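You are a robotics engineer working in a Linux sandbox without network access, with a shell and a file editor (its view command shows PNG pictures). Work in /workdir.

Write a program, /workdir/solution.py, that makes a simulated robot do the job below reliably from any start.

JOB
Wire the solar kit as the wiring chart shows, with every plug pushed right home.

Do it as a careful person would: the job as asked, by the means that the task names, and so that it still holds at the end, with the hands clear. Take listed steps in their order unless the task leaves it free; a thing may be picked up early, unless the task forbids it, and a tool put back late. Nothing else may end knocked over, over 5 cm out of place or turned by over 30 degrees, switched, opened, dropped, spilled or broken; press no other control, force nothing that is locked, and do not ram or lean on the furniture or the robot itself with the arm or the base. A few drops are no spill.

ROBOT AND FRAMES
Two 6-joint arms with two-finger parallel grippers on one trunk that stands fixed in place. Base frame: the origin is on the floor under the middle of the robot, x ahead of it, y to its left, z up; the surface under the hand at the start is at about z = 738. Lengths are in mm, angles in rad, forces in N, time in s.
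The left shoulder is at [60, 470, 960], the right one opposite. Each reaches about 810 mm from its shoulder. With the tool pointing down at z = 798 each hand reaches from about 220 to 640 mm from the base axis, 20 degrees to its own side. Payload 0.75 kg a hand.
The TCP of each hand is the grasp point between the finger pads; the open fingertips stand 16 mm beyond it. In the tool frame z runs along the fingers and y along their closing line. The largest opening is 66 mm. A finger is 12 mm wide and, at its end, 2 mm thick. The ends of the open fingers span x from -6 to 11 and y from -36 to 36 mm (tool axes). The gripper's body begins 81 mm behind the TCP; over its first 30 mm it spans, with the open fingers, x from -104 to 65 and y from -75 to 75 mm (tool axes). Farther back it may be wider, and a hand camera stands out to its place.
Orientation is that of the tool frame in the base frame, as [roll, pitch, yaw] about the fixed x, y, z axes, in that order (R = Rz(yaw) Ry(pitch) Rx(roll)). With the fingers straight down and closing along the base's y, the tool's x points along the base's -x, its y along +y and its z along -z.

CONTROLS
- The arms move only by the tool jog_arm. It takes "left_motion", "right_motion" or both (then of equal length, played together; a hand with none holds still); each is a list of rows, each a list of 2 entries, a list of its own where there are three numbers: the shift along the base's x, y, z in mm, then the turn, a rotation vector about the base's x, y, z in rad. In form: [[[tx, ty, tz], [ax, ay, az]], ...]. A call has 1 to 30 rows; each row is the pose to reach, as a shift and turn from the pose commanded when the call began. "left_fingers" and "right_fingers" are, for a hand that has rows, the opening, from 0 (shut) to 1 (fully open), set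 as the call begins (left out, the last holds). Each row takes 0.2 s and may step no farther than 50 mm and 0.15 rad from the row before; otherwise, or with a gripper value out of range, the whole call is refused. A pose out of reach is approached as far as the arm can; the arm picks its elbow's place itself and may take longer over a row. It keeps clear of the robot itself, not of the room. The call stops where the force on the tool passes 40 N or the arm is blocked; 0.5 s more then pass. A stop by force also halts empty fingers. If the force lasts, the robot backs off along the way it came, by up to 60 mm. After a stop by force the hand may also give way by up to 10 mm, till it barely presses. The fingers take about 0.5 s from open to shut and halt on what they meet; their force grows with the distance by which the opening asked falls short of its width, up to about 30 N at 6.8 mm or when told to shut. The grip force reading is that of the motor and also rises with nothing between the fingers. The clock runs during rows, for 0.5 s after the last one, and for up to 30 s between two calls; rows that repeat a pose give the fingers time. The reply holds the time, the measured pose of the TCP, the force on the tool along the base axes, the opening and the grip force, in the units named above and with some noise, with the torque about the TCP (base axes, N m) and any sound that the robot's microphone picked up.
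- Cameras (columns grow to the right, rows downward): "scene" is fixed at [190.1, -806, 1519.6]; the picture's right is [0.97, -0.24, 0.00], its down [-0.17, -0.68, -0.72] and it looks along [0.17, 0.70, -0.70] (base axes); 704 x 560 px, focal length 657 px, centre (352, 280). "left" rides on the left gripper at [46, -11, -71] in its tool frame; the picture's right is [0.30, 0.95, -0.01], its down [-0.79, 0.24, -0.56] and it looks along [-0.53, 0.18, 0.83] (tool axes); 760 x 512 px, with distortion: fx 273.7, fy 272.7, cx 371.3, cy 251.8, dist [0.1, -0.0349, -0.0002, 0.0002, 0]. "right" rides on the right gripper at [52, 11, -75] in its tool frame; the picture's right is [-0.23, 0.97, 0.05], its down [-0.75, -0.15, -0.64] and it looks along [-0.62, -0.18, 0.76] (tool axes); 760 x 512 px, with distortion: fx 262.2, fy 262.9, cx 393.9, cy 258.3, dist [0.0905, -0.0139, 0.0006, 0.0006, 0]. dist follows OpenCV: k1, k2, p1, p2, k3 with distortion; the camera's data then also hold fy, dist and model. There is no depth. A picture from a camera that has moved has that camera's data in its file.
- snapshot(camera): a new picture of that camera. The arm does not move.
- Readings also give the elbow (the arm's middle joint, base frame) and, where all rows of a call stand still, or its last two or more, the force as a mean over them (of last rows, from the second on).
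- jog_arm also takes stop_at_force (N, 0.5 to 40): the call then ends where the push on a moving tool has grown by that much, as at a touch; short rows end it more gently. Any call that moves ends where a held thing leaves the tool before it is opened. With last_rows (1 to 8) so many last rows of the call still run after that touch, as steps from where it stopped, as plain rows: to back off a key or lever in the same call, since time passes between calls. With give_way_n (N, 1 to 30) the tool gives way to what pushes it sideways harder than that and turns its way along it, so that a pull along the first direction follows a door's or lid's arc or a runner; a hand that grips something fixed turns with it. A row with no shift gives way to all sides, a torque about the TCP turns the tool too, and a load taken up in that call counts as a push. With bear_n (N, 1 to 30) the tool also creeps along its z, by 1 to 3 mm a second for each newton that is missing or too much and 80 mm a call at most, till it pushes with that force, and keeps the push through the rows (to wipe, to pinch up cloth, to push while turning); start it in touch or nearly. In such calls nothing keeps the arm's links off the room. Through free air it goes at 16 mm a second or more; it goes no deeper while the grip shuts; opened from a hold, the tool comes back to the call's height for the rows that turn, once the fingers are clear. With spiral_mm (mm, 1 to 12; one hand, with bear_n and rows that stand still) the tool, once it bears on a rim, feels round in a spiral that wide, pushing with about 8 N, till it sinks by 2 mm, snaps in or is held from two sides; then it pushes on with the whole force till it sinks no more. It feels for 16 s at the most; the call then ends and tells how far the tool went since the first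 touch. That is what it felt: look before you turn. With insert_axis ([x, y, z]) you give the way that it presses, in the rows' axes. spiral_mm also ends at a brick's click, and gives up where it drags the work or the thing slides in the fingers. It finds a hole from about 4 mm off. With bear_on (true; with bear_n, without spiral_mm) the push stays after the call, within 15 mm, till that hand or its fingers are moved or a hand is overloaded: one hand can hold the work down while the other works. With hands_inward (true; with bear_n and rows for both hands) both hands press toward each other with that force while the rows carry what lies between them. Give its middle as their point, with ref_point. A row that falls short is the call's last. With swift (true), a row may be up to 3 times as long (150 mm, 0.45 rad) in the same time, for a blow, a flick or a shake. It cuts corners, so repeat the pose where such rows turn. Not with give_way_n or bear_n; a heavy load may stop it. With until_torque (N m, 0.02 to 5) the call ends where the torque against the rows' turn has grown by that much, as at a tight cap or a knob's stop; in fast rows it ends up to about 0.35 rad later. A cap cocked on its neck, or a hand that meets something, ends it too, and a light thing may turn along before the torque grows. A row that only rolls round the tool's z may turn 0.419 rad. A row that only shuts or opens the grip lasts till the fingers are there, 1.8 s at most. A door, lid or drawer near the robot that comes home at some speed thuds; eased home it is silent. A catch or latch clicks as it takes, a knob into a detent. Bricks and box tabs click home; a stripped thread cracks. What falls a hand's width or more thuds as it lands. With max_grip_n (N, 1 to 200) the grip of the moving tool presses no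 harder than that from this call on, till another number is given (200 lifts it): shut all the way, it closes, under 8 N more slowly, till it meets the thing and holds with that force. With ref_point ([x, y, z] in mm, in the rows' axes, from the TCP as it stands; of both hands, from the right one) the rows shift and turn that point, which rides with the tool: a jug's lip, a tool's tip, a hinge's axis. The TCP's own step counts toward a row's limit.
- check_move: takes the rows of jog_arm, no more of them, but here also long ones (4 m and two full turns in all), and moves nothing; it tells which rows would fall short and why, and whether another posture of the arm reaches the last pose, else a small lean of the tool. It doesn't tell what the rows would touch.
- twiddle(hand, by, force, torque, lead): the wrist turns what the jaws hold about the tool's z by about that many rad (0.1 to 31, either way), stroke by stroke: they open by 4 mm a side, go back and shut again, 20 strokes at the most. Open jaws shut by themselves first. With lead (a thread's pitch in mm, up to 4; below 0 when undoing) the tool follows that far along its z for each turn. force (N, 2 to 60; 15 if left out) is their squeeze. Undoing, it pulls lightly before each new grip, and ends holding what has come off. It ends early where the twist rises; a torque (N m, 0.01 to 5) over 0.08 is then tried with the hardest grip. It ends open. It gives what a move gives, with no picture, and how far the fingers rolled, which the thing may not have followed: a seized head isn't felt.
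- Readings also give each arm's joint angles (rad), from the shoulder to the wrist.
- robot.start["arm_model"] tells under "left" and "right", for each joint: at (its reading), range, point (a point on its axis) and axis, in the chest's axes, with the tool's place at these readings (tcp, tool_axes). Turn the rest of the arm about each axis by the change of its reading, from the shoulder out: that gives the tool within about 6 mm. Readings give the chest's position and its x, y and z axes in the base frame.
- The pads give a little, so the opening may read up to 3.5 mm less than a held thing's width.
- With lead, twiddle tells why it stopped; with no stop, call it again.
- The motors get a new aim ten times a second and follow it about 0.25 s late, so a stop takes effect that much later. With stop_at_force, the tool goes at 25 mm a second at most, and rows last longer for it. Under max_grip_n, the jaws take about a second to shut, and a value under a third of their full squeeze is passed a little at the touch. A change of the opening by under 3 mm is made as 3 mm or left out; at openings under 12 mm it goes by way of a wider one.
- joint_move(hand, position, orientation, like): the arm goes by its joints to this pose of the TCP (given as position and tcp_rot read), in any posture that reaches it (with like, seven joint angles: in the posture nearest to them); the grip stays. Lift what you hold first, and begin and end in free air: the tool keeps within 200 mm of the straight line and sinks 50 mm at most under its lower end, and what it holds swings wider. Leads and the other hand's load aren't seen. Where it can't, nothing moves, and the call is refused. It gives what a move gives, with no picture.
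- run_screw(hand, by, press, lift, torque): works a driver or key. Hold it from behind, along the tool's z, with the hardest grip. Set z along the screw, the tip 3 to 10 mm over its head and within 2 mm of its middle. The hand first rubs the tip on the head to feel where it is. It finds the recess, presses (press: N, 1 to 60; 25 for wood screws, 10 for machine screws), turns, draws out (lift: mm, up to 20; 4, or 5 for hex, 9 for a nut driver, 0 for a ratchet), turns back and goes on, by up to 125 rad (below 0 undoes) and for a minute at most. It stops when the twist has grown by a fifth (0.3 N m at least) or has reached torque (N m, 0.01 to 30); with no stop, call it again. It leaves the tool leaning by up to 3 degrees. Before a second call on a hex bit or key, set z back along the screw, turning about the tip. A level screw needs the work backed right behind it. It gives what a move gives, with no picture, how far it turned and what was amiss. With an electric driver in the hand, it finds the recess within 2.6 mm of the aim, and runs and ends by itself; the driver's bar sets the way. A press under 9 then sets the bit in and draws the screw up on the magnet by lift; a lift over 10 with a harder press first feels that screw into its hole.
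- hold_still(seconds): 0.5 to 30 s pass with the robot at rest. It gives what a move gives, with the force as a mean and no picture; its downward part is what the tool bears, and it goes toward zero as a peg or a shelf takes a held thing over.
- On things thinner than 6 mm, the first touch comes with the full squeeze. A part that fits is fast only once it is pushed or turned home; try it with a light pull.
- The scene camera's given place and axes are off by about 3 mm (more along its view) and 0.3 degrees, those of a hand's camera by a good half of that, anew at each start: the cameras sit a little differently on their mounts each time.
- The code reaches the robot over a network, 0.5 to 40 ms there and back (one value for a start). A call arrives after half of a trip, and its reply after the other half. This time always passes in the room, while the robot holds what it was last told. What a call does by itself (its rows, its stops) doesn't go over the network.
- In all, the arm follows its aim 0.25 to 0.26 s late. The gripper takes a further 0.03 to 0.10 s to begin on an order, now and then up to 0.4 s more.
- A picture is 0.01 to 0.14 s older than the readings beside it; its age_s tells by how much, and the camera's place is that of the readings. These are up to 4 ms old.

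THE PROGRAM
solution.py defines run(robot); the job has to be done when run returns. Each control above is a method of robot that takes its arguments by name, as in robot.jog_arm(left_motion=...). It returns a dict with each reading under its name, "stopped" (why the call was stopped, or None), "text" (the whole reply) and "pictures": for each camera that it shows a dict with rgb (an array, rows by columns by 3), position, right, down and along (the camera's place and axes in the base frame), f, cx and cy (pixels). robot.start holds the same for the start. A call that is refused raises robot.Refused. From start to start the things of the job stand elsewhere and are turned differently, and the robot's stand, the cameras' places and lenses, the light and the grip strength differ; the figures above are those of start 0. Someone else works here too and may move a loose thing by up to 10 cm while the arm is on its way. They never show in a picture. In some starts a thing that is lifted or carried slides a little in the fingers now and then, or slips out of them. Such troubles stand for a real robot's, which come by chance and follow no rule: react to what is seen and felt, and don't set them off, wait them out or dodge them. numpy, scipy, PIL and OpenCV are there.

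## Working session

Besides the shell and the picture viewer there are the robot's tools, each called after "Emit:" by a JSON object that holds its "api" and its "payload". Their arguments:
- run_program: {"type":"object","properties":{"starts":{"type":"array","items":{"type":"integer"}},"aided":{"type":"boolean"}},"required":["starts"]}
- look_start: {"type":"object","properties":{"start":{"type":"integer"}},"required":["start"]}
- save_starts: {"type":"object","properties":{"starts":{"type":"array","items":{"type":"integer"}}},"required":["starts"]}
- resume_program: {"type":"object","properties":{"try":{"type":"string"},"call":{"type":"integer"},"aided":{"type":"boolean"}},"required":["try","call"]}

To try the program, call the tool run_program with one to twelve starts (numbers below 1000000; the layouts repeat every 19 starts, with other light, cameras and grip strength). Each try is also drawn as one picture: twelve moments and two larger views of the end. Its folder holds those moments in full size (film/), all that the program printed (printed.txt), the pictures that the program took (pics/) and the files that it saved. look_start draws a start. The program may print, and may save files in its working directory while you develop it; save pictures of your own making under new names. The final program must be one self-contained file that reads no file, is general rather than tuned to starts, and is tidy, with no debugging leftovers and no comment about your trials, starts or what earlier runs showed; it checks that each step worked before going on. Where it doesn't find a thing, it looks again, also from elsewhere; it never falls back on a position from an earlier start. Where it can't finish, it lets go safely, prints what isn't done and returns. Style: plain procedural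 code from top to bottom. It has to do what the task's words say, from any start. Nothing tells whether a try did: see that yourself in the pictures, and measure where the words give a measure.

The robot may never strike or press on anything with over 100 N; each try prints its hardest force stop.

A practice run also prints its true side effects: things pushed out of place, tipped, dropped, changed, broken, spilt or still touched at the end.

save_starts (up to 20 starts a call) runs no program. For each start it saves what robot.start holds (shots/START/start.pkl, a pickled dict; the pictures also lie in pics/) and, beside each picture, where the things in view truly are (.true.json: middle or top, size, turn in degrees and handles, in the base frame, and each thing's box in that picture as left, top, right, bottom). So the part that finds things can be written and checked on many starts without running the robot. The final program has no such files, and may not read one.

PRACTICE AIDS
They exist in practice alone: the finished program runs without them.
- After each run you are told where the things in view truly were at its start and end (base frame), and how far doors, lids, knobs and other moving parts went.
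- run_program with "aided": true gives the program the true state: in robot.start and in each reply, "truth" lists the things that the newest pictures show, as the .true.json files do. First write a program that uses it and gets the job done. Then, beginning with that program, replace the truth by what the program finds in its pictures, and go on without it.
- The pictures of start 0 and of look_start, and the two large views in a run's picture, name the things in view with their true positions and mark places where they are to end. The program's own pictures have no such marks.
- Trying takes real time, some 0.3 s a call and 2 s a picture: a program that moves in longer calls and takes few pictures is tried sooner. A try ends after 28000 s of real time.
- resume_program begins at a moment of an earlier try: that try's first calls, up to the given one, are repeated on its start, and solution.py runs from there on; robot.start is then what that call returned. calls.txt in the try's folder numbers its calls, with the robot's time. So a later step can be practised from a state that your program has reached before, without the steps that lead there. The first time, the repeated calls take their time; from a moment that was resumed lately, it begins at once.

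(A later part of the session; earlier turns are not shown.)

View /workdir/v/a.jpg

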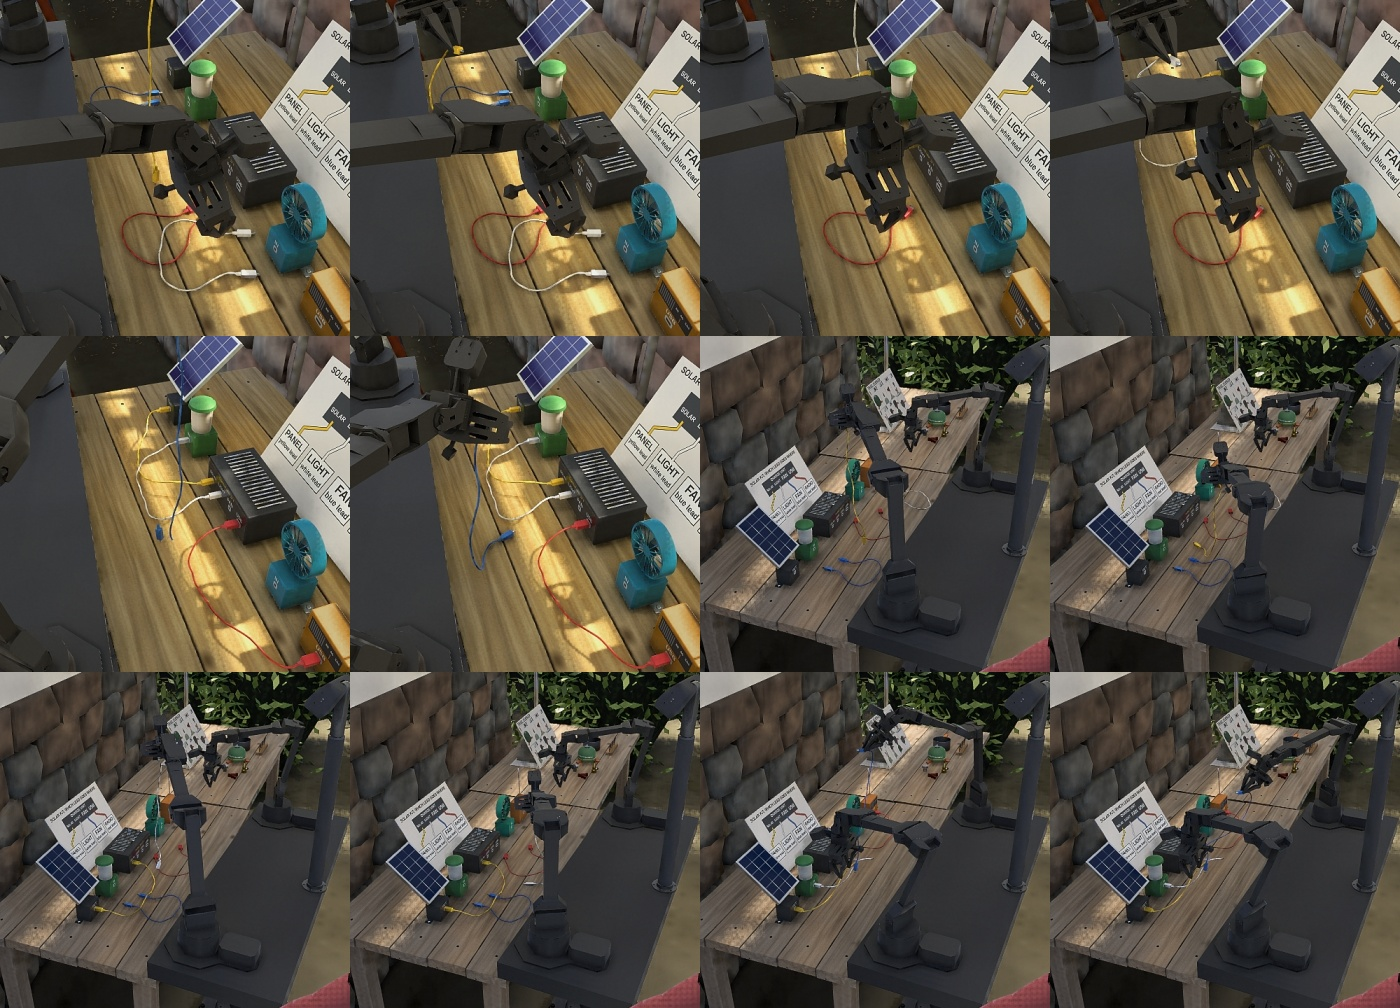

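```bash
cd /workdir && ls && ls dev dev/parts && wc -l dev/parts/* && cat dev/mk.sh dev/harness.py dev/s.sh
```

```text
__pycache__
dev
pics
runs
shots
solution.py
start0
v
dev:
base0.py
c.py
c0.pkl
c1.pkl
e0.pkl
e1.pkl
ed.py
exp1.py
exp2.py
exp3.py
exp4.py
faces.pkl
fitk.py
free_008_start0.pkl
free_008_start10.pkl
free_008_start2.pkl
free_009_start1.pkl
free_009_start12.pkl
free_009_start3.pkl
go.py
go2.py
gt.pkl
gt2.pkl
harness.py
ih.py
kin.py
mk.sh
parts
parts_v1
rp.py
s.sh
sc.py
sfm.py
sfm2.txt
sfm9.txt
sfm_005_start0.pkl
sfm_005_start2.pkl
sfm_005_start9.pkl
sv.py
t1.py
t10.py
t11.py
t12.py
t13.py
t14.py
t15.py
t16.py
t17.py
t18.py
t19.py
t2.py
t20.py
t21.py
t22.py
t23.py
t24.py
t25.py
t26.py
t27.py
t28.py
t29.py
t3.py
t30.py
t31.py
t32.py
t4.py
t5.py
t6.py
t7.py
t8.py
t9.py
top.py
util.py

dev/parts:
10_base.py
15_move.py
20_survey.py
30_plugs.py
40_plan.py
50_act.py
60_run.py
  142 dev/parts/10_base.py
  193 dev/parts/15_move.py
  244 dev/parts/20_survey.py
  198 dev/parts/30_plugs.py
  125 dev/parts/40_plan.py
  248 dev/parts/50_act.py
  134 dev/parts/60_run.py
 1284 total
#!/bin/bash
cd /workdir; cat dev/parts/*.py $@ dev/harness.py > solution.py; python3 -m py_compile solution.py


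# ---- development harness
import pickle as _pickle, traceback as _tb, copy as _copy
np.set_printoptions(precision=1, suppress=True, linewidth=200)
_run = run
_lines = []; _points = {}
_KEYS = ('error', 'work', 'camera', 'sockets', 'command', 'plugged', 'missed', 'push', 'holding', 'chance', 'extra')
def _fmt(v):
    if isinstance(v, np.ndarray) and v.shape == (4, 4): return '(%.0f %.0f %.0f°)' % (v[0, 3], v[1, 3], np.degrees(np.arctan2(v[1, 0], v[0, 0])))
    if isinstance(v, dict): return '{' + ' '.join(f'{k}:{_fmt(x)}' for k, x in v.items()) + '}'
    if isinstance(v, (list, tuple)): return '[' + ' '.join(map(_fmt, v)) + ']'
    if isinstance(v, (float, np.floating)): return '%.2f' % v
    if isinstance(v, np.ndarray): return '[' + ' '.join('%.1f' % x for x in v.ravel()) + ']'
    return str(v)
def dbg(*a):
    _lines.append('#%d t%.0f ' % (len(state['robot'].log) - 1, state['now']['time']) + ' '.join(map(_fmt, a)))
SNAP = True; _kept = []
def keep(*a):
    _kept.append((len(state['robot'].log) - 1,) + a)
def checkpoint():
    _points[len(state['robot'].log) - 1] = _copy.deepcopy({k: v for k, v in state.items() if k not in ('robot', 'now')}); dbg('checkpoint')
class _Rec:
    def __init__(s, robot):
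        s.r = robot; s.start = robot.start; s.Refused = robot.Refused; s.log = []; s.add('start', {}, robot.start)
    def add(s, n, a, r):
        d = dict(r); d['pictures'] = {c: {k: v for k, v in p.items() if k != 'rgb'} for c, p in r.get('pictures', {}).items()}
        s.log.append((n, a, d))
    def __getattr__(s, n):
        def f(**a):
            try: r = getattr(s.r, n)(**a)
            except s.Refused as e:
                s.log.append((n, a, str(e))); dbg('REFUSED', n, e); raise
            s.add(n, a, r)
            extra = [l for l in r['text'].split('\n') if not l.startswith(('left_', 'right_', 'chest', 'time', 'taken', 'stops so')) and 'joints allow' not in l]
            if extra and n != 'check_move': dbg('TEXT', extra)
            return r
        return f
_print = print
def print(*a):
    dbg('PRINT', *a); _print(*a)
def run(robot):
    rec = _Rec(robot)
    try:
        if 'RESUME' in globals():
            state.update(_pickle.load(open(f'/workdir/runs/{RESUME[0]}/points.pkl', 'rb'))[RESUME[1]]); state.update(robot=rec, now=rec.start)
            globals().get('resumed', wire)()
        else: _run(rec)
    except Exception: print(_tb.format_exc())
    finally:
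        _pickle.dump(rec.log, open('log.pkl', 'wb')); _pickle.dump(_points, open('points.pkl', 'wb'))
        _pickle.dump({k: v for k, v in state.items() if k not in ('robot', 'now')}, open('state.pkl', 'wb'))
        _pickle.dump(_kept, open('kept.pkl', 'wb'))
        open('dbg.txt', 'w').write('\n'.join(_lines) + '\n')
#!/bin/bash
# s.sh run : short log
grep -v "guess\|checkpoint\|row \[\| pick \| skip " /workdir/runs/$1/dbg.txt | sed -E 's/STEP \{.*\} \{(.*)\}/STEP \1/; s/^#([0-9]+) t[0-9]+/#\1/; s/colour://; s/-3.00/B/' | awk '
/ poke /{pk++; last=$0; next} / push /{ps=$3" "$4; next} / check /{ck=ck" "$3":"$4$5($NF=="True"?"E":""); next} /heard: snap/{sn=" SNAP"; next} / deeper /{next}
{ if(pk){printf(" | pk %d push %s%s",pk,ps,sn)}; pk=0; ps=""; sn=""; if(ck){printf("\nCHECK%s",ck); ck=""}
  if($2=="lifted") printf(" | w%s",$3); else if($2=="land") printf(" | land %d %d",$3,$4); else if($2=="in") printf(" | %s ih %s p%s xyz %s %s %s c%s",$1,$4,$10,$12,$13,$14,$15); else printf("\n%s",substr($0,1,200)) } END{print ""}'
```

```bash
cd /workdir && cat dev/parts/10_base.py dev/parts/15_move.py
```

```text
"""Wires the solar kit: each lead goes from its socket on the charge unit to its device."""
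import time

import cv2
import numpy as np
from scipy import ndimage, sparse
from scipy.optimize import least_squares
from scipy.sparse.csgraph import connected_components
from scipy.spatial.transform import Rotation

# The arms. An arm's error has 6 joint offsets, 3 link lengths, the mount's pose and the camera's pose.
SIDE = {'left': 1.0, 'right': -1.0}
OTHER = {'left': 'right', 'right': 'left'}
LINKS = np.array([305.85, 300.0, 199.7])
ELBOW_SET = 0.196
WRIST_TO_TOOL = np.array([[0, 0, 1.0], [0, 1, 0], [-1, 0, 0]])
JOINT_LOW = np.array([-2.9, -1.15, 0.55, -2.85, -1.65, -2.85])
JOINT_HIGH = np.array([2.9, 1.19, 2.9, 2.85, 2.0, 2.85])
ERROR_SPREAD = np.r_[0.01, 0.015, 0.015, 0.05, 0.04, 0.05, [2.0] * 3, [0.008] * 3, [5.0] * 3, [0.004] * 3, [2.0] * 3]
NO_ERROR = np.zeros(len(ERROR_SPREAD))
STIFFNESS = np.array([90, 265, 210, 75, 180, 15]) * 1000.0
# Slices through the gripper, in tool axes: x from, x to, half of the width, z.
GRIPPER_SLICES = [(-2, 7, 16, 16), (-8, 17, 28, -15), (-14, 26, 42, -45), (-30, 40, 60, -78), (-35, 40, 75, -105),
                  (40, 72, 30, -78), (40, 78, 30, -105),
                  (-104, -35, 25, -81), (-104, -35, 25, -125), (-35, 35, 45, -150), (-35, 35, 45, -200)]
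GRIPPER = np.array([(x, y, z) for low, high, half, z in GRIPPER_SLICES
                    for x in np.linspace(low, high, 4) for y in np.linspace(-half, half, 6)])
TILTS = (45, 40, 50, 35, 30, 20, 10, 0, -15, -30)
# Where along a plug the pads take it (its body or its boot), and how far they are turned against it.
BODY, BOOT = -3.0, -23.0
HOLDS = [(along, back + skew) for along in (BODY, BOOT) for back in (0, np.pi) for skew in (0, 0.4, -0.4)]
DECK_CORNER = (178.0, 845.0)

# The kit. Sockets are numbered from left to right: panel, lamp, SOLAR, LIGHT, FAN, USB, fan, radio.
LEADS = {'yellow': (0, 2), 'white': (1, 3), 'red': (7, 5), 'blue': (6, 4)}
SOCKET_NAMES = ('panel', 'lamp', 'SOLAR', 'LIGHT', 'FAN', 'USB', 'fan', 'radio')
# Boxes round the devices: their socket, then x, y from the socket and z of the low and the high corner.
DEVICES = [(0, (0, -35, -9), (70, 35, 70)), (0, (10, -85, 100), (70, 85, 170)), (0, (60, -85, 105), (130, 85, 230)),
           (1, (0, -38, -9), (72, 38, 170)), (2, (0, -185, -9), (130, 35, 90)), (6, (0, -35, -9), (70, 35, 70)),
           (6, (18, -62, -9), (55, 62, 215)), (7, (0, -58, -9), (50, 58, 110)), (7, (25, -120, 100), (50, 58, 240)),
           (2, (130, -600, -9), (400, 450, 400))]
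SOCKET_HEIGHT = 40.0
SOCKET_DEPTH = 10.0
PLUG_WIDTH = {'yellow': 13.0, 'white': 13.0, 'blue': 13.0, 'red': 18.0}
PLUG_HALF_HEIGHT = 5.7
PIN_TIP = 25.0
LEAD_SPAN = 380.0
CELL = 1.5
# How far a plug is likely to be turned and shifted from a first guess, in its own axes.
ON_TABLE = (0, 0, 0.12, 2.5, 2, 0)
IN_HAND = (0.02, 0.08, 0.02, 1.3, 1, 1.5)
IN_SOCKET = (0, 0, 0.02, 3, 1, 0)

state = {}


# ---------------------------------------------------------------- geometry

def frame(rotation=None, place=(0, 0, 0)):
    out = np.eye(4)
    if rotation is not None:
        out[:3, :3] = rotation
    out[:3, 3] = place
    return out


def shift(x=0.0, y=0.0, z=0.0):
    return frame(None, (x, y, z))


def turn(axis, angle):
    out = np.eye(4)
    i, j = {'x': (1, 2), 'y': (2, 0), 'z': (0, 1)}[axis]
    out[i, i] = out[j, j] = np.cos(angle)
    out[j, i] = np.sin(angle)
    out[i, j] = -out[j, i]
    return out


def nudge(six):
    return frame(cv2.Rodrigues(np.array(six[:3], float))[0], six[3:6])


def inverse(pose):
    return frame(pose[:3, :3].T, -pose[:3, :3].T @ pose[:3, 3])


def apply(pose, points):
    return np.asarray(points, float) @ pose[:3, :3].T + pose[:3, 3]


def gap(new, old):
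    """The turn (a rotation vector) and the shift that lead from one pose to another."""
    return np.r_[Rotation.from_matrix(new[:3, :3] @ old[:3, :3].T).as_rotvec(), new[:3, 3] - old[:3, 3]]


def between(start, end, share):
    step = gap(end, start) * share
    return frame(Rotation.from_rotvec(step[:3]).as_matrix() @ start[:3, :3], start[:3, 3] + step[3:])


def length(vectors):
    return np.linalg.norm(vectors, axis=-1)


def unit(vectors):
    return vectors / np.maximum(length(vectors), 1e-9)[..., None]


def ramp(value, low, high):
    return np.clip((value - low) / (high - low), 0, 1)


def shoulder(hand, error):
    return shift(60, 470 * SIDE[hand], 960) @ nudge(error[9:15])


def forward(hand, joints, error=NO_ERROR):
    q, s, links = joints + error[:6], -SIDE[hand], LINKS + error[6:9]
    return (shoulder(hand, error) @ turn('z', s * q[0]) @ turn('y', q[1] + ELBOW_SET) @ shift(z=links[0])
            @ turn('y', q[2] - ELBOW_SET - np.pi / 2) @ shift(links[1]) @ turn('x', s * q[3]) @ turn('y', q[4])
            @ turn('x', s * q[5]) @ shift(links[2]) @ frame(WRIST_TO_TOOL))


def backward(hand, pose, bend, error=NO_ERROR):
    """The joint angles for a tool pose, with the wrist bent down (1) or up (-1)."""
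    s, (upper, fore, wrist) = -SIDE[hand], LINKS + error[6:9]
    local = inverse(shoulder(hand, error)) @ pose @ shift(z=-wrist)
    far = length(local[:3, 3])
    yaw, rise = np.arctan2(local[1, 3], local[0, 3]), np.arcsin(local[2, 3] / far)
    lean = np.pi / 2 - rise - ELBOW_SET - np.arccos(min((upper ** 2 + far ** 2 - fore ** 2) / (2 * upper * far), 1))
    dip = np.arccos(min((fore ** 2 + far ** 2 - upper ** 2) / (2 * fore * far), 1)) - rise
    w = (turn('y', -dip) @ turn('z', -yaw) @ local)[:3, :3] @ WRIST_TO_TOOL.T
    return np.array([s * yaw, lean, dip + np.pi / 2 - lean, s * np.arctan2(bend * w[1, 0], -bend * w[2, 0]),
                     bend * np.arccos(np.clip(w[0, 0], -1, 1)), s * np.arctan2(bend * w[0, 1], bend * w[0, 2])]) - error[:6]


def tool_at(x, y, z, yaw, tilt):
    """A tool pose, with the fingers tilted forward from straight down; angles in degrees."""
    return shift(x, y, z) @ turn('z', np.radians(yaw)) @ turn('y', np.pi - np.radians(tilt))


# ---------------------------------------------------------------- moving

def joints_now(hand):
    return np.delete(state['now'][hand + '_joint angles'], 2)


def pose_read(hand):
    now = state['now']
    return frame(Rotation.from_euler('xyz', now[hand + '_tcp_rot']).as_matrix(), now[hand + '_position'])


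def corrected(hand, joints, read, error):
    return forward(hand, joints, error) @ inverse(forward(hand, joints)) @ read


def pose_now(hand):
    """Where the tool truly is, in the work frame."""
    return state['work'] @ corrected(hand, joints_now(hand), pose_read(hand), state['error'][hand])


def pose_at(hand, joints):
    return state['work'] @ forward(hand, joints, state['error'][hand])


def joints_for(hand, pose, bend):
    return backward(hand, inverse(state['work']) @ pose, bend, state['error'][hand])


def lag_band(joints):
    """How far the command has to lead a joint that falls and one that rises, for friction and weight."""
    load, dip = np.sin(joints[1] + ELBOW_SET), joints[1] + joints[2] - np.pi / 2
    rolling = np.cos(dip) * np.sin(joints[4]) * np.sin(joints[3])
    bending = np.sin(dip) * np.sin(joints[4]) - np.cos(dip) * np.cos(joints[4]) * np.cos(joints[3])
    weight = np.array([0, -7.2 - 19.5 * load, -2 - 8.5 * np.cos(dip), 2 + 11 * rolling, 1 + 7.5 * bending, 0])
    friction = np.array([4.8, 5.2 + 10.5 * load, 6.8, 2.5, 2, 3.5])
    return (weight - friction) / 1000, (weight + friction) / 1000


def slopes(hand, joints, point=(0, 0, 0)):
    """How the tool turns, and how a point of it shifts, with each joint."""
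    poses = [pose_at(hand, joints + tiny) @ shift(*point) for tiny in 1e-5 * np.eye(7, 6, -1)]
    return np.array([gap(pose, poses[0]) for pose in poses[1:]]).T * 1e5


def joints_near(hand, joints, pose):
    """The joint angles for a pose close by. With a straight wrist the tool's turn gives way, and not its place."""
    weights = np.array([100, 100, 100, 1, 1, 1])
    slope = slopes(hand, joints) * weights[:, None]
    for _ in range(3):
        joints = joints + np.linalg.solve(slope.T @ slope + 50 * np.eye(6), slope.T @ (gap(pose, pose_at(hand, joints)) * weights))
    return joints


def note_move(hand, aim, reply):
    """Keeps the readings, the commanded joint angles and the sounds of a move. A move that was stopped ends the step."""
    state['now'] = reply
    short = 'out of reach' in reply['text'] and abs(aim - joints_now(hand)).max() > 0.08
    state['aim'][hand] = joints_now(hand) if reply['stopped'] or short else aim
    state['heard'] |= {sound for sound in ('snap', 'pop') if sound in reply['text']}
    if reply['stopped']:
        state['push'] = 0
        raise RuntimeError(reply['stopped'])


def send(hand, aims, width=None):
    """Plays a list of commanded joint angles as rows."""
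    steps = [gap(forward(hand, aim), forward(hand, state['aim'][hand])) for aim in aims]
    arguments = {hand + '_motion': [[step[3:].tolist(), step[:3].tolist()] for step in steps]}
    if width is not None:
        arguments[hand + '_fingers'] = width / 66
    note_move(hand, aims[-1], state['robot'].jog_arm(**arguments))


def set_fingers(hand, width):
    send(hand, [state['aim'][hand]] * 2, width)


def swing(hand, joints):
    """Goes to these joint angles in one move."""
    aim = joints + np.mean(lag_band(joints), 0)
    pose = forward(hand, aim)
    note_move(hand, aim, state['robot'].joint_move(hand=hand, position=pose[:3, 3].tolist(), like=np.insert(aim, 2, 0).tolist(),
                                                   orientation=Rotation.from_matrix(pose[:3, :3]).as_euler('xyz').tolist()))


def trace(hand, poses, width=None, push=0.0, point=(0, 0, 0)):
    """Takes the tool through these poses, one a row, with the command leading each joint by its lag.

    With a push, the given point of the tool comes to bear toward the sockets with that many newtons."""
    joints = joints_now(hand)
    slack = inverse(pose_now(hand)) @ pose_at(hand, joints)
    per_newton = slopes(hand, joints, point)[3] / STIFFNESS
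    lead, aims = state['aim'][hand] - joints - state['push'] * per_newton, []
    for pose, force in zip(poses, np.linspace(state['push'], push, len(poses) + 1)[1:]):
        before, joints = joints, joints_near(hand, joints, pose @ slack)
        lead = np.clip(lead + 30 * (joints - before), *lag_band(joints))
        aims.append(joints + lead + force * per_newton)
    state['push'] = push
    send(hand, aims, width)


def glide(hand, target, speed=120.0, width=None, push=0.0, point=(0, 0, 0)):
    """Moves the tool along a straight line, easing in and out."""
    start = pose_now(hand)
    step = gap(target, start)
    rows = int(min(30, 1 + np.ceil(max(length(step[3:]) / speed, length(step[:3]) / 0.36, abs(push - state['push']) / 25) / 0.2)))
    trace(hand, [between(start, target, share) for share in (1 - np.cos(np.pi * np.arange(1, rows + 1) / rows)) / 2], width, push, point)


def clearance(points):
    """How far these points stay from the robot's deck, the devices and the plugs that are in."""
    deck = length(np.maximum(apply(inverse(state['work']), points)[:, ::2] - DECK_CORNER, 0)).min()
    if 'sockets' not in state:
        return deck
    boxes = DEVICES + [(socket, (-45, -9, 32), (0, 9, 48)) for socket in state['plugged']]
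    corners = np.array([np.add((low, high), (0, state['sockets'][socket, 1], 0)) for socket, low, high in boxes])
    return min(deck, length(np.maximum(np.maximum(corners[:, 0] - points[:, None], points[:, None] - corners[:, 1]), 0)).min())


def within_reach(joints):
    return (joints > JOINT_LOW).all() and (joints < JOINT_HIGH).all()


def posture(hand, start, end):
    """The joint angles at one pose from which the tool can glide to another, or None."""
    poses, ways = (start, between(start, end, 0.5), end), []
    for bend in (1, -1):
        way = np.array([joints_for(hand, pose, bend) for pose in poses])
        wrist = np.minimum(bend * way[:, 4], bend * (way[:, 4] + state['error'][hand][4]))
        if within_reach(way) and wrist.min() > 0.17 and abs(np.diff(way, axis=0)).max() < 0.5:
            ways.append(way[0])
    if ways and all(clearance(apply(pose, GRIPPER)) > 5 for pose in poses):
        return min(ways, key=lambda joints: abs(joints[3]))
    return None


def follow(hand, way):
    """Runs through a list of joint angles as fast as the rows allow."""
    poses = [forward(hand, joints) for joints in way]
    steps = np.array([gap(new, old) for old, new in zip(poses, poses[1:])])
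    effort = np.cumsum(np.r_[0, np.max([length(steps[:, 3:]) / 42, length(steps[:, :3]) / 0.13, abs(np.diff(way[:, 3])) / 0.16], 0)])
    rows = np.arange(1, int(effort[-1]) + 4)
    pace = np.minimum(np.minimum(rows, rows[::-1]), 3)
    way = np.array([np.interp(np.cumsum(pace) * effort[-1] / pace.sum(), effort, joint) for joint in way.T]).T
    for first in range(0, len(way), 30):
        send(hand, [joints + np.mean(lag_band(joints), 0) for joints in way[first:first + 30]])
        if abs(joints_now(hand) - way[:first + 30][-1]).max() > 0.3:
            break
    if abs(joints_now(hand) + np.mean(lag_band(joints_now(hand)), 0) - state['aim'][hand])[:3].max() > 0.045:
        raise RuntimeError('the hand is held back')


def free_way(hand, start, goal):
    """A list of joint angles that keeps clear of things, and whether it is straight. A plug goes in an arc over the leads."""
    def room(joints):
        points = apply(pose_at(hand, joints), GRIPPER)
        return np.array([clearance(points), points[:, 2].min()])

    ends = np.array([room(start), room(goal)])
    needed = np.minimum(ends.min(0) - (2, 10), (30, 90))
    height = min(220, 50 + 0.6 * length(gap(pose_at(hand, goal), pose_at(hand, start))[3:5]))
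    lift = state['holding'] * max(0, height - ends[:, 1].mean())
    arc = np.linalg.pinv(slopes(hand, (start + goal) / 2)[3:]) @ (0, 0, lift)
    angles = np.linspace(0, np.pi, 40)[:, None]
    for spread in np.linspace(0, 0.8, 300):
        way = start + (goal - start) * (1 - np.cos(angles)) / 2 + (arc + spread * state['chance'].normal(size=6)) * np.sin(angles)
        # The forearm can only be made to roll while the wrist is bent.
        share = np.cumsum(np.sin(angles[:, 0]) * (1e-3 + ramp(abs(way[:, 4]), 0.12, 0.4)))
        change = start[3] + (goal[3] - start[3]) * share / share[-1] - way[:, 3]
        way = np.clip(way + np.outer(change, (0, 0, 0, 1, 0, -1)), JOINT_LOW - 0.03, JOINT_HIGH + 0.03)
        if all((room(joints) >= needed).all() for joints in np.roll(way, 20, 0)):
            return way, not spread and not state['holding']
    raise RuntimeError('no free way')


def travel(hand, goal):
    """Goes to these joint angles through free air."""
    if goal is None:
        raise RuntimeError('out of reach')
    for slack in (0.03, 0.12, 0.12):
        if abs(goal - joints_now(hand)).max() < slack:
            return
        way, straight = free_way(hand, joints_now(hand), goal)
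        if slack > 0.1: dbg('AGAIN', (goal - joints_now(hand)) * 57)
        try:
            if straight:
                return swing(hand, goal)
        except state['robot'].Refused:
            pass
        follow(hand, way)
    if abs(goal - joints_now(hand)).max() > 0.12:
        raise RuntimeError('the arm did not get there')
```

```bash
cd /workdir && cat dev/parts/50_act.py dev/parts/60_run.py
```

```text
# ---------------------------------------------------------------- handling a plug

def held_width(hand):
    """The width of what is between the shut fingers, whose pads give a little."""
    return state['now'][hand + '_width'] + 1.2


def held_on_edge(hand):
    return abs(held_width(hand) - 2 * PLUG_HALF_HEIGHT) < 1


def pick_up(step):
    """Takes a plug off the table after a close look. Gives the tool's pose in the plug's axes."""
    colour, plug, (hand, tilt, along, spin) = step['colour'], step['plug'], step['grip']
    for _ in range(3):
        travel(hand, way_down(hand, plug @ grip(tilt, along, spin)))
        view = look(hand)
        state['close views'].append(view)
        table = table_maps([view], plug[:2, 3], (130, 130))
        found = find_plugs([view], table, colour, 0.6)
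        if not found and state['doubt'] < 2:
            raise RuntimeError('the plug is not there')
        before, plug = plug, min(found, key=lambda pose: length(pose[:3, 3] - plug[:3, 3]), default=plug)
        if length(gap(plug, before)[3:]) < 20 and abs(gap(plug, before)[2]) < 0.25:
            break
    _, along, left, right = finger_room(table, colour, plug, along, spin) if found else (0, along, 21, 21)
    dbg('pick', plug, along, left, right)
    target = plug @ grip(tilt, along, spin) @ shift(y=(left - right) / 2)
    state['close views'] = []
    glide(hand, shift(z=18) @ target, width=left + right)
    glide(hand, target, 50)
    state['holding'] = True
    set_fingers(hand, 0)
    miss = (inverse(target) @ pose_now(hand))[:3, 3]
    glide(hand, above(target))
    dbg('lifted', held_width(hand), grip(tilt)[:3, :3] @ miss)
    if held_width(hand) < 2.5:
        raise RuntimeError('nothing in the fingers')
    return grip(tilt, along, squared(spin)) @ shift(miss[0], 0, miss[2])


def let_go(hand):
    """Opens the fingers a little and draws them off the plug."""
    set_fingers(hand, min(66, held_width(hand) + 13))
    state['holding'] = False
    glide(hand, above(pose_now(hand)))
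    set_fingers(hand, 66)


def lay_down(table, step):
    """Lays the held plug on a bare spot. A flat plug that is held on edge is tipped over."""
    hand, tilt, along, spin = step['grip']
    if 'spot' not in step:
        step = choose_spot(table, step, [step['grip']], (-150, step['plug'][1, 3])) or dict(step, spot=step['plug'])
    poses = [shift(z=1)]
    if step['colour'] == 'red' and held_on_edge(hand):
        poses = [shift(z=9) @ turn('x', roll) for roll in state['chance'].permutation([-0.8, 0.8])] + poses
    for pose in poses:
        tool = step['spot'] @ pose @ grip(tilt, along, squared(spin))
        if way_down(hand, tool) is not None:
            break
    travel(hand, way_down(hand, tool))
    glide(hand, tool)
    let_go(hand)


def aloft(hand, x, y, z):
    """The joint angles that let a lead hang from the hand at this height, as nearly over this place as the arm reaches."""
    root = apply(state['work'], shoulder(hand, NO_ERROR)[:3, 3])
    yaw = np.arctan2(y - root[1], x - root[0])
    ways = [joints_for(hand, shift(x, y, z) @ turn('z', yaw) @ tool_at(out, 0, 0, 0, tilt), 1)
            for out in range(50, -300, -25) for tilt in (55, 70, 85)]
    return next(filter(within_reach, ways), None)


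def draw_clear(table, step):
    """Lifts a lead by its held plug till it hangs free of the others, and lowers its other end in front of the charge unit."""
    hand = step['grip'][0]
    device, unit_socket = state['sockets'][LEADS[step['colour']], 1]
    x, y = np.mean([plug[:2, 3] for plug in [step['plug']] + step['others']], 0)
    travel(hand, aloft(hand, min(x, -150), y, 300))
    travel(hand, aloft(hand, min(x, -150), y, 540))
    x, y = bare_spots(table, dict(step, others=[]), (-170, 0.85 * unit_socket + 0.15 * device))[0, :2, 3]
    dbg('land', x, y)
    travel(hand, aloft(hand, x + 35, y, 520))
    time.sleep(1)
    if SNAP: state['robot'].snapshot(camera='scene')
    travel(hand, aloft(hand, x - 70, 0.8 * y + 0.2 * device, 340))
    if SNAP: state['robot'].snapshot(camera='scene')


def seat_in_hand(views, colour, tool):
    """Sees how the plug sits in the fingers. Gives the tool's pose in the plug's axes, or None if it isn't seen."""
    views = [dict(view, pose=views[0]['pose'], tool=views[0]['tool']) for view in views]
    guess, on_edge = views[0]['tool'] @ inverse(tool), held_on_edge(views[0]['hand'])
    fits = [(fit_plug(views, colour, guess @ turn('y', pitch), IN_HAND, on_edge), 0.15 * abs(pitch)) for pitch in (0, -0.2, 0.2, -0.4, 0.4)]
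    score, plug = max(fits, key=lambda fit: fit[0][0] - fit[1])[0]
    shares = plug_colours(views, plug)
    dbg('in hand', [f[0][0] for f in fits], gap(inverse(guess) @ plug, np.eye(4)) * [57, 57, 57, 1, 1, 1], shares[colour])
    keep('seat', colour, tool, inverse(plug) @ views[0]['tool'])
    return inverse(plug) @ views[0]['tool'] if score > 0.4 and shares[colour] > 0.2 else None


def pin_place(hand, socket, tool):
    """Where the held plug's tip is, from the mouth of the socket."""
    return apply(pose_now(hand) @ inverse(tool), (PIN_TIP, 0, 0)) - state['sockets'][socket]


def move_pin(hand, socket, tool, place, speed=60.0, push=0.0):
    glide(hand, at_socket(socket, *place) @ tool, speed, push=push, point=apply(inverse(tool), (PIN_TIP, 0, 0)))
    return pin_place(hand, socket, tool)


def wiggle(hand, socket, tool, place, push):
    """Pushes or pulls along the socket while swaying the plug about its tip, so that it doesn't jam."""
    sways = [turn('y', 0.06 * np.sin(angle)) @ turn('z', 0.06 * np.sin(2 * angle)) for angle in np.arange(1, 9) * np.pi / 4]
    poses = [frame(None, state['sockets'][socket] + place) @ sway @ shift(-PIN_TIP) @ tool for sway in sways]
    trace(hand, poses, push=push, point=apply(inverse(tool), (PIN_TIP, 0, 0)))
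    return pin_place(hand, socket, tool)


def poke(hand, socket, tool, face, aim):
    """Touches the device with the pin. Gives the place where the pin comes to rest."""
    move_pin(hand, socket, tool, (face - 8, *aim))
    a = move_pin(hand, socket, tool, (face - 2, *aim), 20)
    b = move_pin(hand, socket, tool, (face + 3, *aim), 15, 4)
    dbg('poke', np.array(aim), a, b)
    return b


def find_hole(hand, socket, tool):
    """Feels for the face, then pokes where the hole is likeliest till the pin goes in. Gives the depth of the face."""
    face = poke(hand, socket, tool, 1, (0, 8))[0]
    for depth in (7, 10, 13):
        if face > depth - 4:
            face = move_pin(hand, socket, tool, (depth, 0, 8), 15, 4)[0]
            dbg('deeper', face)
    places = np.mgrid[-7:7.1:0.5, -7:7.1:0.5].reshape(2, -1).T
    catch = np.exp(-(length(places[:, None] - places) / 1.8) ** 3)
    belief = (1 + length(places / (1.5, 2)) ** 2 / 3) ** -2.5
    drift = np.zeros(2)
    for _ in range(10):
        aim = places[np.argmax(catch @ belief)]
        place = poke(hand, socket, tool, face, aim - drift)
        if place[0] > face + 1.8:
            return face
        belief *= 1 - 0.9 * np.exp(-(length(places - place[1:]) / 1.8) ** 3)
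        drift = np.clip(drift + 0.5 * (place[1:] - aim), -5, 5)
    return None


def push_home(hand, socket, tool, face):
    """Pushes harder and harder till the plug snaps in, or turns out not to be in the hole. Tells whether it snapped."""
    place = pin_place(hand, socket, tool)
    line = place[1:]
    for push in (9, 13, 17, 20, 23, 26, 28):
        if 'snap' in state['heard'] or length(place[1:] - line) > 4 or push > 13 and place[0] < face + 2.3:
            break
        try:
            place = wiggle(hand, socket, tool, (place[0] + 1.5, *line), push)
        except RuntimeError:
            break
        dbg('push', push, place - (face, 0, 0), state['work'][:3, :3] @ state['now'][hand + '_force'])
    move_pin(hand, socket, tool, pin_place(hand, socket, tool))
    return 'snap' in state['heard']


def draw_back(hand, socket, tool):
    """Works the pin out of the socket and lifts the plug away."""
    place = pin_place(hand, socket, tool)
    line = place[1:]
    for pull in (0, 5, 10, 15, 20):
        if place[0] > -3:
            place = wiggle(hand, socket, tool, (place[0] - 2, *line), -pull)
    move_pin(hand, socket, tool, (-14, *line), 30)
    move_pin(hand, socket, tool, (-30, 0, 25))


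def can_reach(hand, tool):
    """Tells whether the hand can glide to this pose near by."""
    return within_reach(joints_near(hand, joints_now(hand), tool)) and clearance(apply(tool, GRIPPER)) > 0


def plug_in(table, step, hold):
    """Carries the held plug to its socket and pushes it home. Tells whether it went home."""
    hand, colour = step['grip'][0], step['colour']
    socket = next_socket(colour)
    if abs(held_width(hand) - PLUG_WIDTH[colour]) > 2:
        return False
    if colour in state['tangled'] and not state['plugged'] & set(LEADS[colour]):
        draw_clear(table, step)
        state['tangled'].discard(colour)
    joints = way_in(hand, socket, grip(step['grip'][1]))
    # The fan and the radio have their leads' colours, so the plug shows better beside them.
    aside = np.linalg.pinv(slopes(hand, joints)[3:]) @ (0, 110 * (SOCKET_NAMES[socket] in ('fan', 'radio')), 0)
    for _ in range(2):
        travel(hand, np.clip(joints + aside, JOINT_LOW, JOINT_HIGH))
        views = [look(hand)]
        travel(hand, joints)
        move_pin(hand, socket, hold, (-18, 0, 8))
        tool = seat_in_hand(views + [look(hand)], colour, hold)
        if tool is None or length(gap(tool, hold)[:3]) > 0.33 or not can_reach(hand, at_socket(socket, SOCKET_DEPTH) @ tool):
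            move_pin(hand, socket, hold, (-30, 0, 25))
            return False
        state['heard'].discard('snap')
        face = find_hole(hand, socket, tool)
        keep('hole', socket, face, pose_now(hand))
        if face is not None and push_home(hand, socket, tool, face):
            keep('home', socket, pose_now(hand))
            state['plugged'].add(socket)
            let_go(hand)
            return True
        draw_back(hand, socket, tool)
    return False


def press_again(colour, socket, plug):
    """Takes hold of a plug that sticks in its socket short of home, and pushes it on."""
    hand, tilt = entries(socket)[0]
    tool = grip(tilt, BODY - 2)
    travel(hand, way_in(hand, socket, grip(tilt)))
    glide(hand, shift(z=20) @ plug @ tool, width=PLUG_WIDTH[colour] + 14)
    glide(hand, plug @ tool, 50)
    set_fingers(hand, 0)
    state['heard'].discard('snap')
    if abs(held_width(hand) - PLUG_WIDTH[colour]) < 3:
        push_home(hand, socket, tool, -SOCKET_DEPTH)
        state['plugged'].add(socket)
    let_go(hand)


def recover(table, step):
    """After a step that went wrong: lays down what the hand holds, or else lets go of it, and lifts the hand."""
    hand = step['grip'][0] if step else min(SIDE, key=lambda arm: pose_now(arm)[2, 3])
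    for attempt in range(4):
        try:
            if state['holding'] and held_width(hand) > 2.5 and attempt < 2:
                lay_down(table, dict(step, spot=step['plug']) if attempt else {key: step[key] for key in step if key != 'spot'})
            elif pose_now(hand)[2, 3] < 60:
                let_go(hand)
            else:
                set_fingers(hand, 66)
            break
        except (RuntimeError, state['robot'].Refused):
            pass
    state['holding'] = False

# ---------------------------------------------------------------- the job

def visit(hand, pose, bend=1):
    """Takes a picture from this pose. Gives a list with that view, or an empty one if the hand can't get there."""
    joints = joints_for(hand, pose, bend)
    if not within_reach(joints):
        dbg('skip', hand, pose, joints)
        return []
    try:
        travel(hand, joints)
    except (RuntimeError, state['robot'].Refused):
        return []
    return [look(hand)]


def station(hand, x, y, z, yaw, tilt):
    """A tool pose with y counted from the robot's middle, and y and yaw toward the hand's own side."""
    return tool_at(x, apply(state['work'], (300, 0, 738))[1] + SIDE[hand] * y, z, SIDE[hand] * yaw, tilt)


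def survey():
    """Looks round with both hands, calibrates the arms and finds the sockets. Tells whether all were found."""
    views = []
    for hand in SIDE:
        views += visit(hand, station(hand, 310, 480, 270, 0, 5))
    for hand in SIDE:
        for pose in ((320, 330, 260, 0, 10), (320, 180, 250, -25, 5), (330, 40, 250, 0, 10), (350, 30, 160, -30, 35),
                     (340, 150, 160, 15, 35), (330, 330, 170, -40, 25), (320, 450, 200, 10, 10)):
            views += visit(hand, station(hand, *pose))
    update_map(views)
    for attempt in range(3):
        for hand in SIDE:
            for x, y, z, yaw, tilt, bend in ((-110, 240, 110, -30, 30, 1), (-110, 30, 90, 0, 40, 1), (-110, 130, 90, 10, 45, 1),
                                             (-100, 150, 90, -10, 45, -1), (-100, 280, 90, 0, 50, -1), (-100, 420, 100, 0, 50, -1),
                                             (-215, 380, 270, 0, 3, 1)):
                views += visit(hand, station(hand, x, y + 45 * attempt, z + 10 * attempt, yaw, tilt), bend)
        row = update_map(views)
        dbg('row', row[:, 0], np.diff(row[:, 1]), row[:, 2])
        if len(row) == len(SOCKET_NAMES):
            middle = shift(y=row[:, 1].mean())
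            move_work_frame(middle, views)
            state['sockets'] = apply(inverse(middle), row)
            return True
    return False


def park(hand):
    return visit(hand, station(hand, -215, 380, 270, 0, 3))


def scan_table(hand, colour):
    """Looks the table over, from further places while no plug of this lead shows. Gives its maps and the plugs."""
    views = state['close views'][-3:]
    for number, (x, z, tilt) in enumerate(((-215, 270, 3), (-160, 240, 18), (-235, 250, -10), (-190, 200, 5))):
        for arm, y in ((hand, 60), (hand, 380), (OTHER[hand], 380)):
            views += visit(arm, station(arm, x, y + 15 * state['doubt'] * state['chance'].random(), z, 0, tilt))
        table = table_maps(views, (-155, 0), (350, 1140))
        plugs = find_plugs(views, table, colour, 0.65 - 0.08 * state['doubt'])
        if plugs and number >= min(state['doubt'], 1):
            break
    return table, plugs


def check_sockets():
    """Looks at the sockets from near by. Strikes off the empty ones, and gives the plugs that are not right home."""
    views, short = [], []
    for hand in SIDE:
        park(OTHER[hand])
        views += visit(hand, station(hand, -100, 40, 140, 0, 28)) + visit(hand, tool_at(-100, 330 * SIDE[hand], 140, 0, 28))
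    park(hand)
    rings = [find_rings(view)[:, :2] for view in views]
    for colour, sockets in LEADS.items():
        for socket in sockets:
            home = at_socket(socket, SOCKET_DEPTH)
            score, plug = fit_plug(views, colour, home, IN_SOCKET)
            empty = any((length(ring - project(view, state['sockets'][socket])) < 4).any() for view, ring in zip(views, rings))
            dbg('check', socket, score, gap(plug, home)[3:], empty)
            if empty:
                state['plugged'].discard(socket)
            elif score > 0.5 and (socket not in state['plugged'] or plug[0, 3] < home[0, 3] - 3):
                short.append((colour, socket, plug))
    state['heard'].discard('pop')
    return short


def run(robot):
    state.clear()
    state.update({'robot': robot, 'now': robot.start, 'work': shift(z=-738), 'error': dict.fromkeys(SIDE, NO_ERROR), 'push': 0, 'holding': False,
                  'plugged': set(), 'missed': [], 'heard': set(), 'close views': [], 'doubt': 0, 'tangled': set(LEADS) - {'red'},
                  'chance': np.random.default_rng(0)})
    state['aim'] = {hand: joints_now(hand) for hand in SIDE}
    state['camera'] = {hand: inverse(pose_read(hand)) @ camera_read(robot.start['pictures'][hand]) for hand in SIDE}
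    if not survey():
        print('Not done: the sockets were not found.')
        return
    wire()


def wire():
    pressed, hand = [], 'left'
    for _ in range(24):
        checkpoint()
        table = step = None
        try:
            if len(state['plugged']) == len(SOCKET_NAMES) or 'pop' in state['heard'] or state['doubt'] == 2:
                short = [item for item in check_sockets() if pressed.count(item[1]) < 2]
                if short:
                    pressed.append(short[0][1])
                    state['plugged'].discard(short[0][1])
                    press_again(*short[0])
                    continue
            colour = next((colour for colour in LEADS if next_socket(colour) is not None), None)
            if colour is None or state['doubt'] > 5:
                break
            table, plugs = scan_table(hand, colour)
            step = choose_step(table, plugs, colour)
            dbg('STEP', {'': plugs}, {k: v for k, v in (step or {}).items() if k not in ('others', 'choices')})
            if step is None:
                raise RuntimeError(f'no {colour} plug to take')
            hand, hold = step['grip'][0], pick_up(step)
            state['doubt'] = 0
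            if 'spot' in step or not plug_in(table, step, hold):
                lay_down(table, step)
        except (RuntimeError, state['robot'].Refused) as trouble:
            print(f'Trying again: {trouble}')
            state['doubt'] += 1
            if step:
                state['missed'].append(step['plug'][:3, 3])
            recover(table, step)
    for hand in SIDE:
        park(hand)
    missing = [name for socket, name in enumerate(SOCKET_NAMES) if socket not in state['plugged']]
    print('Not done: no plug is home in ' + ', '.join(missing) if missing else 'All eight plugs are home.')
```

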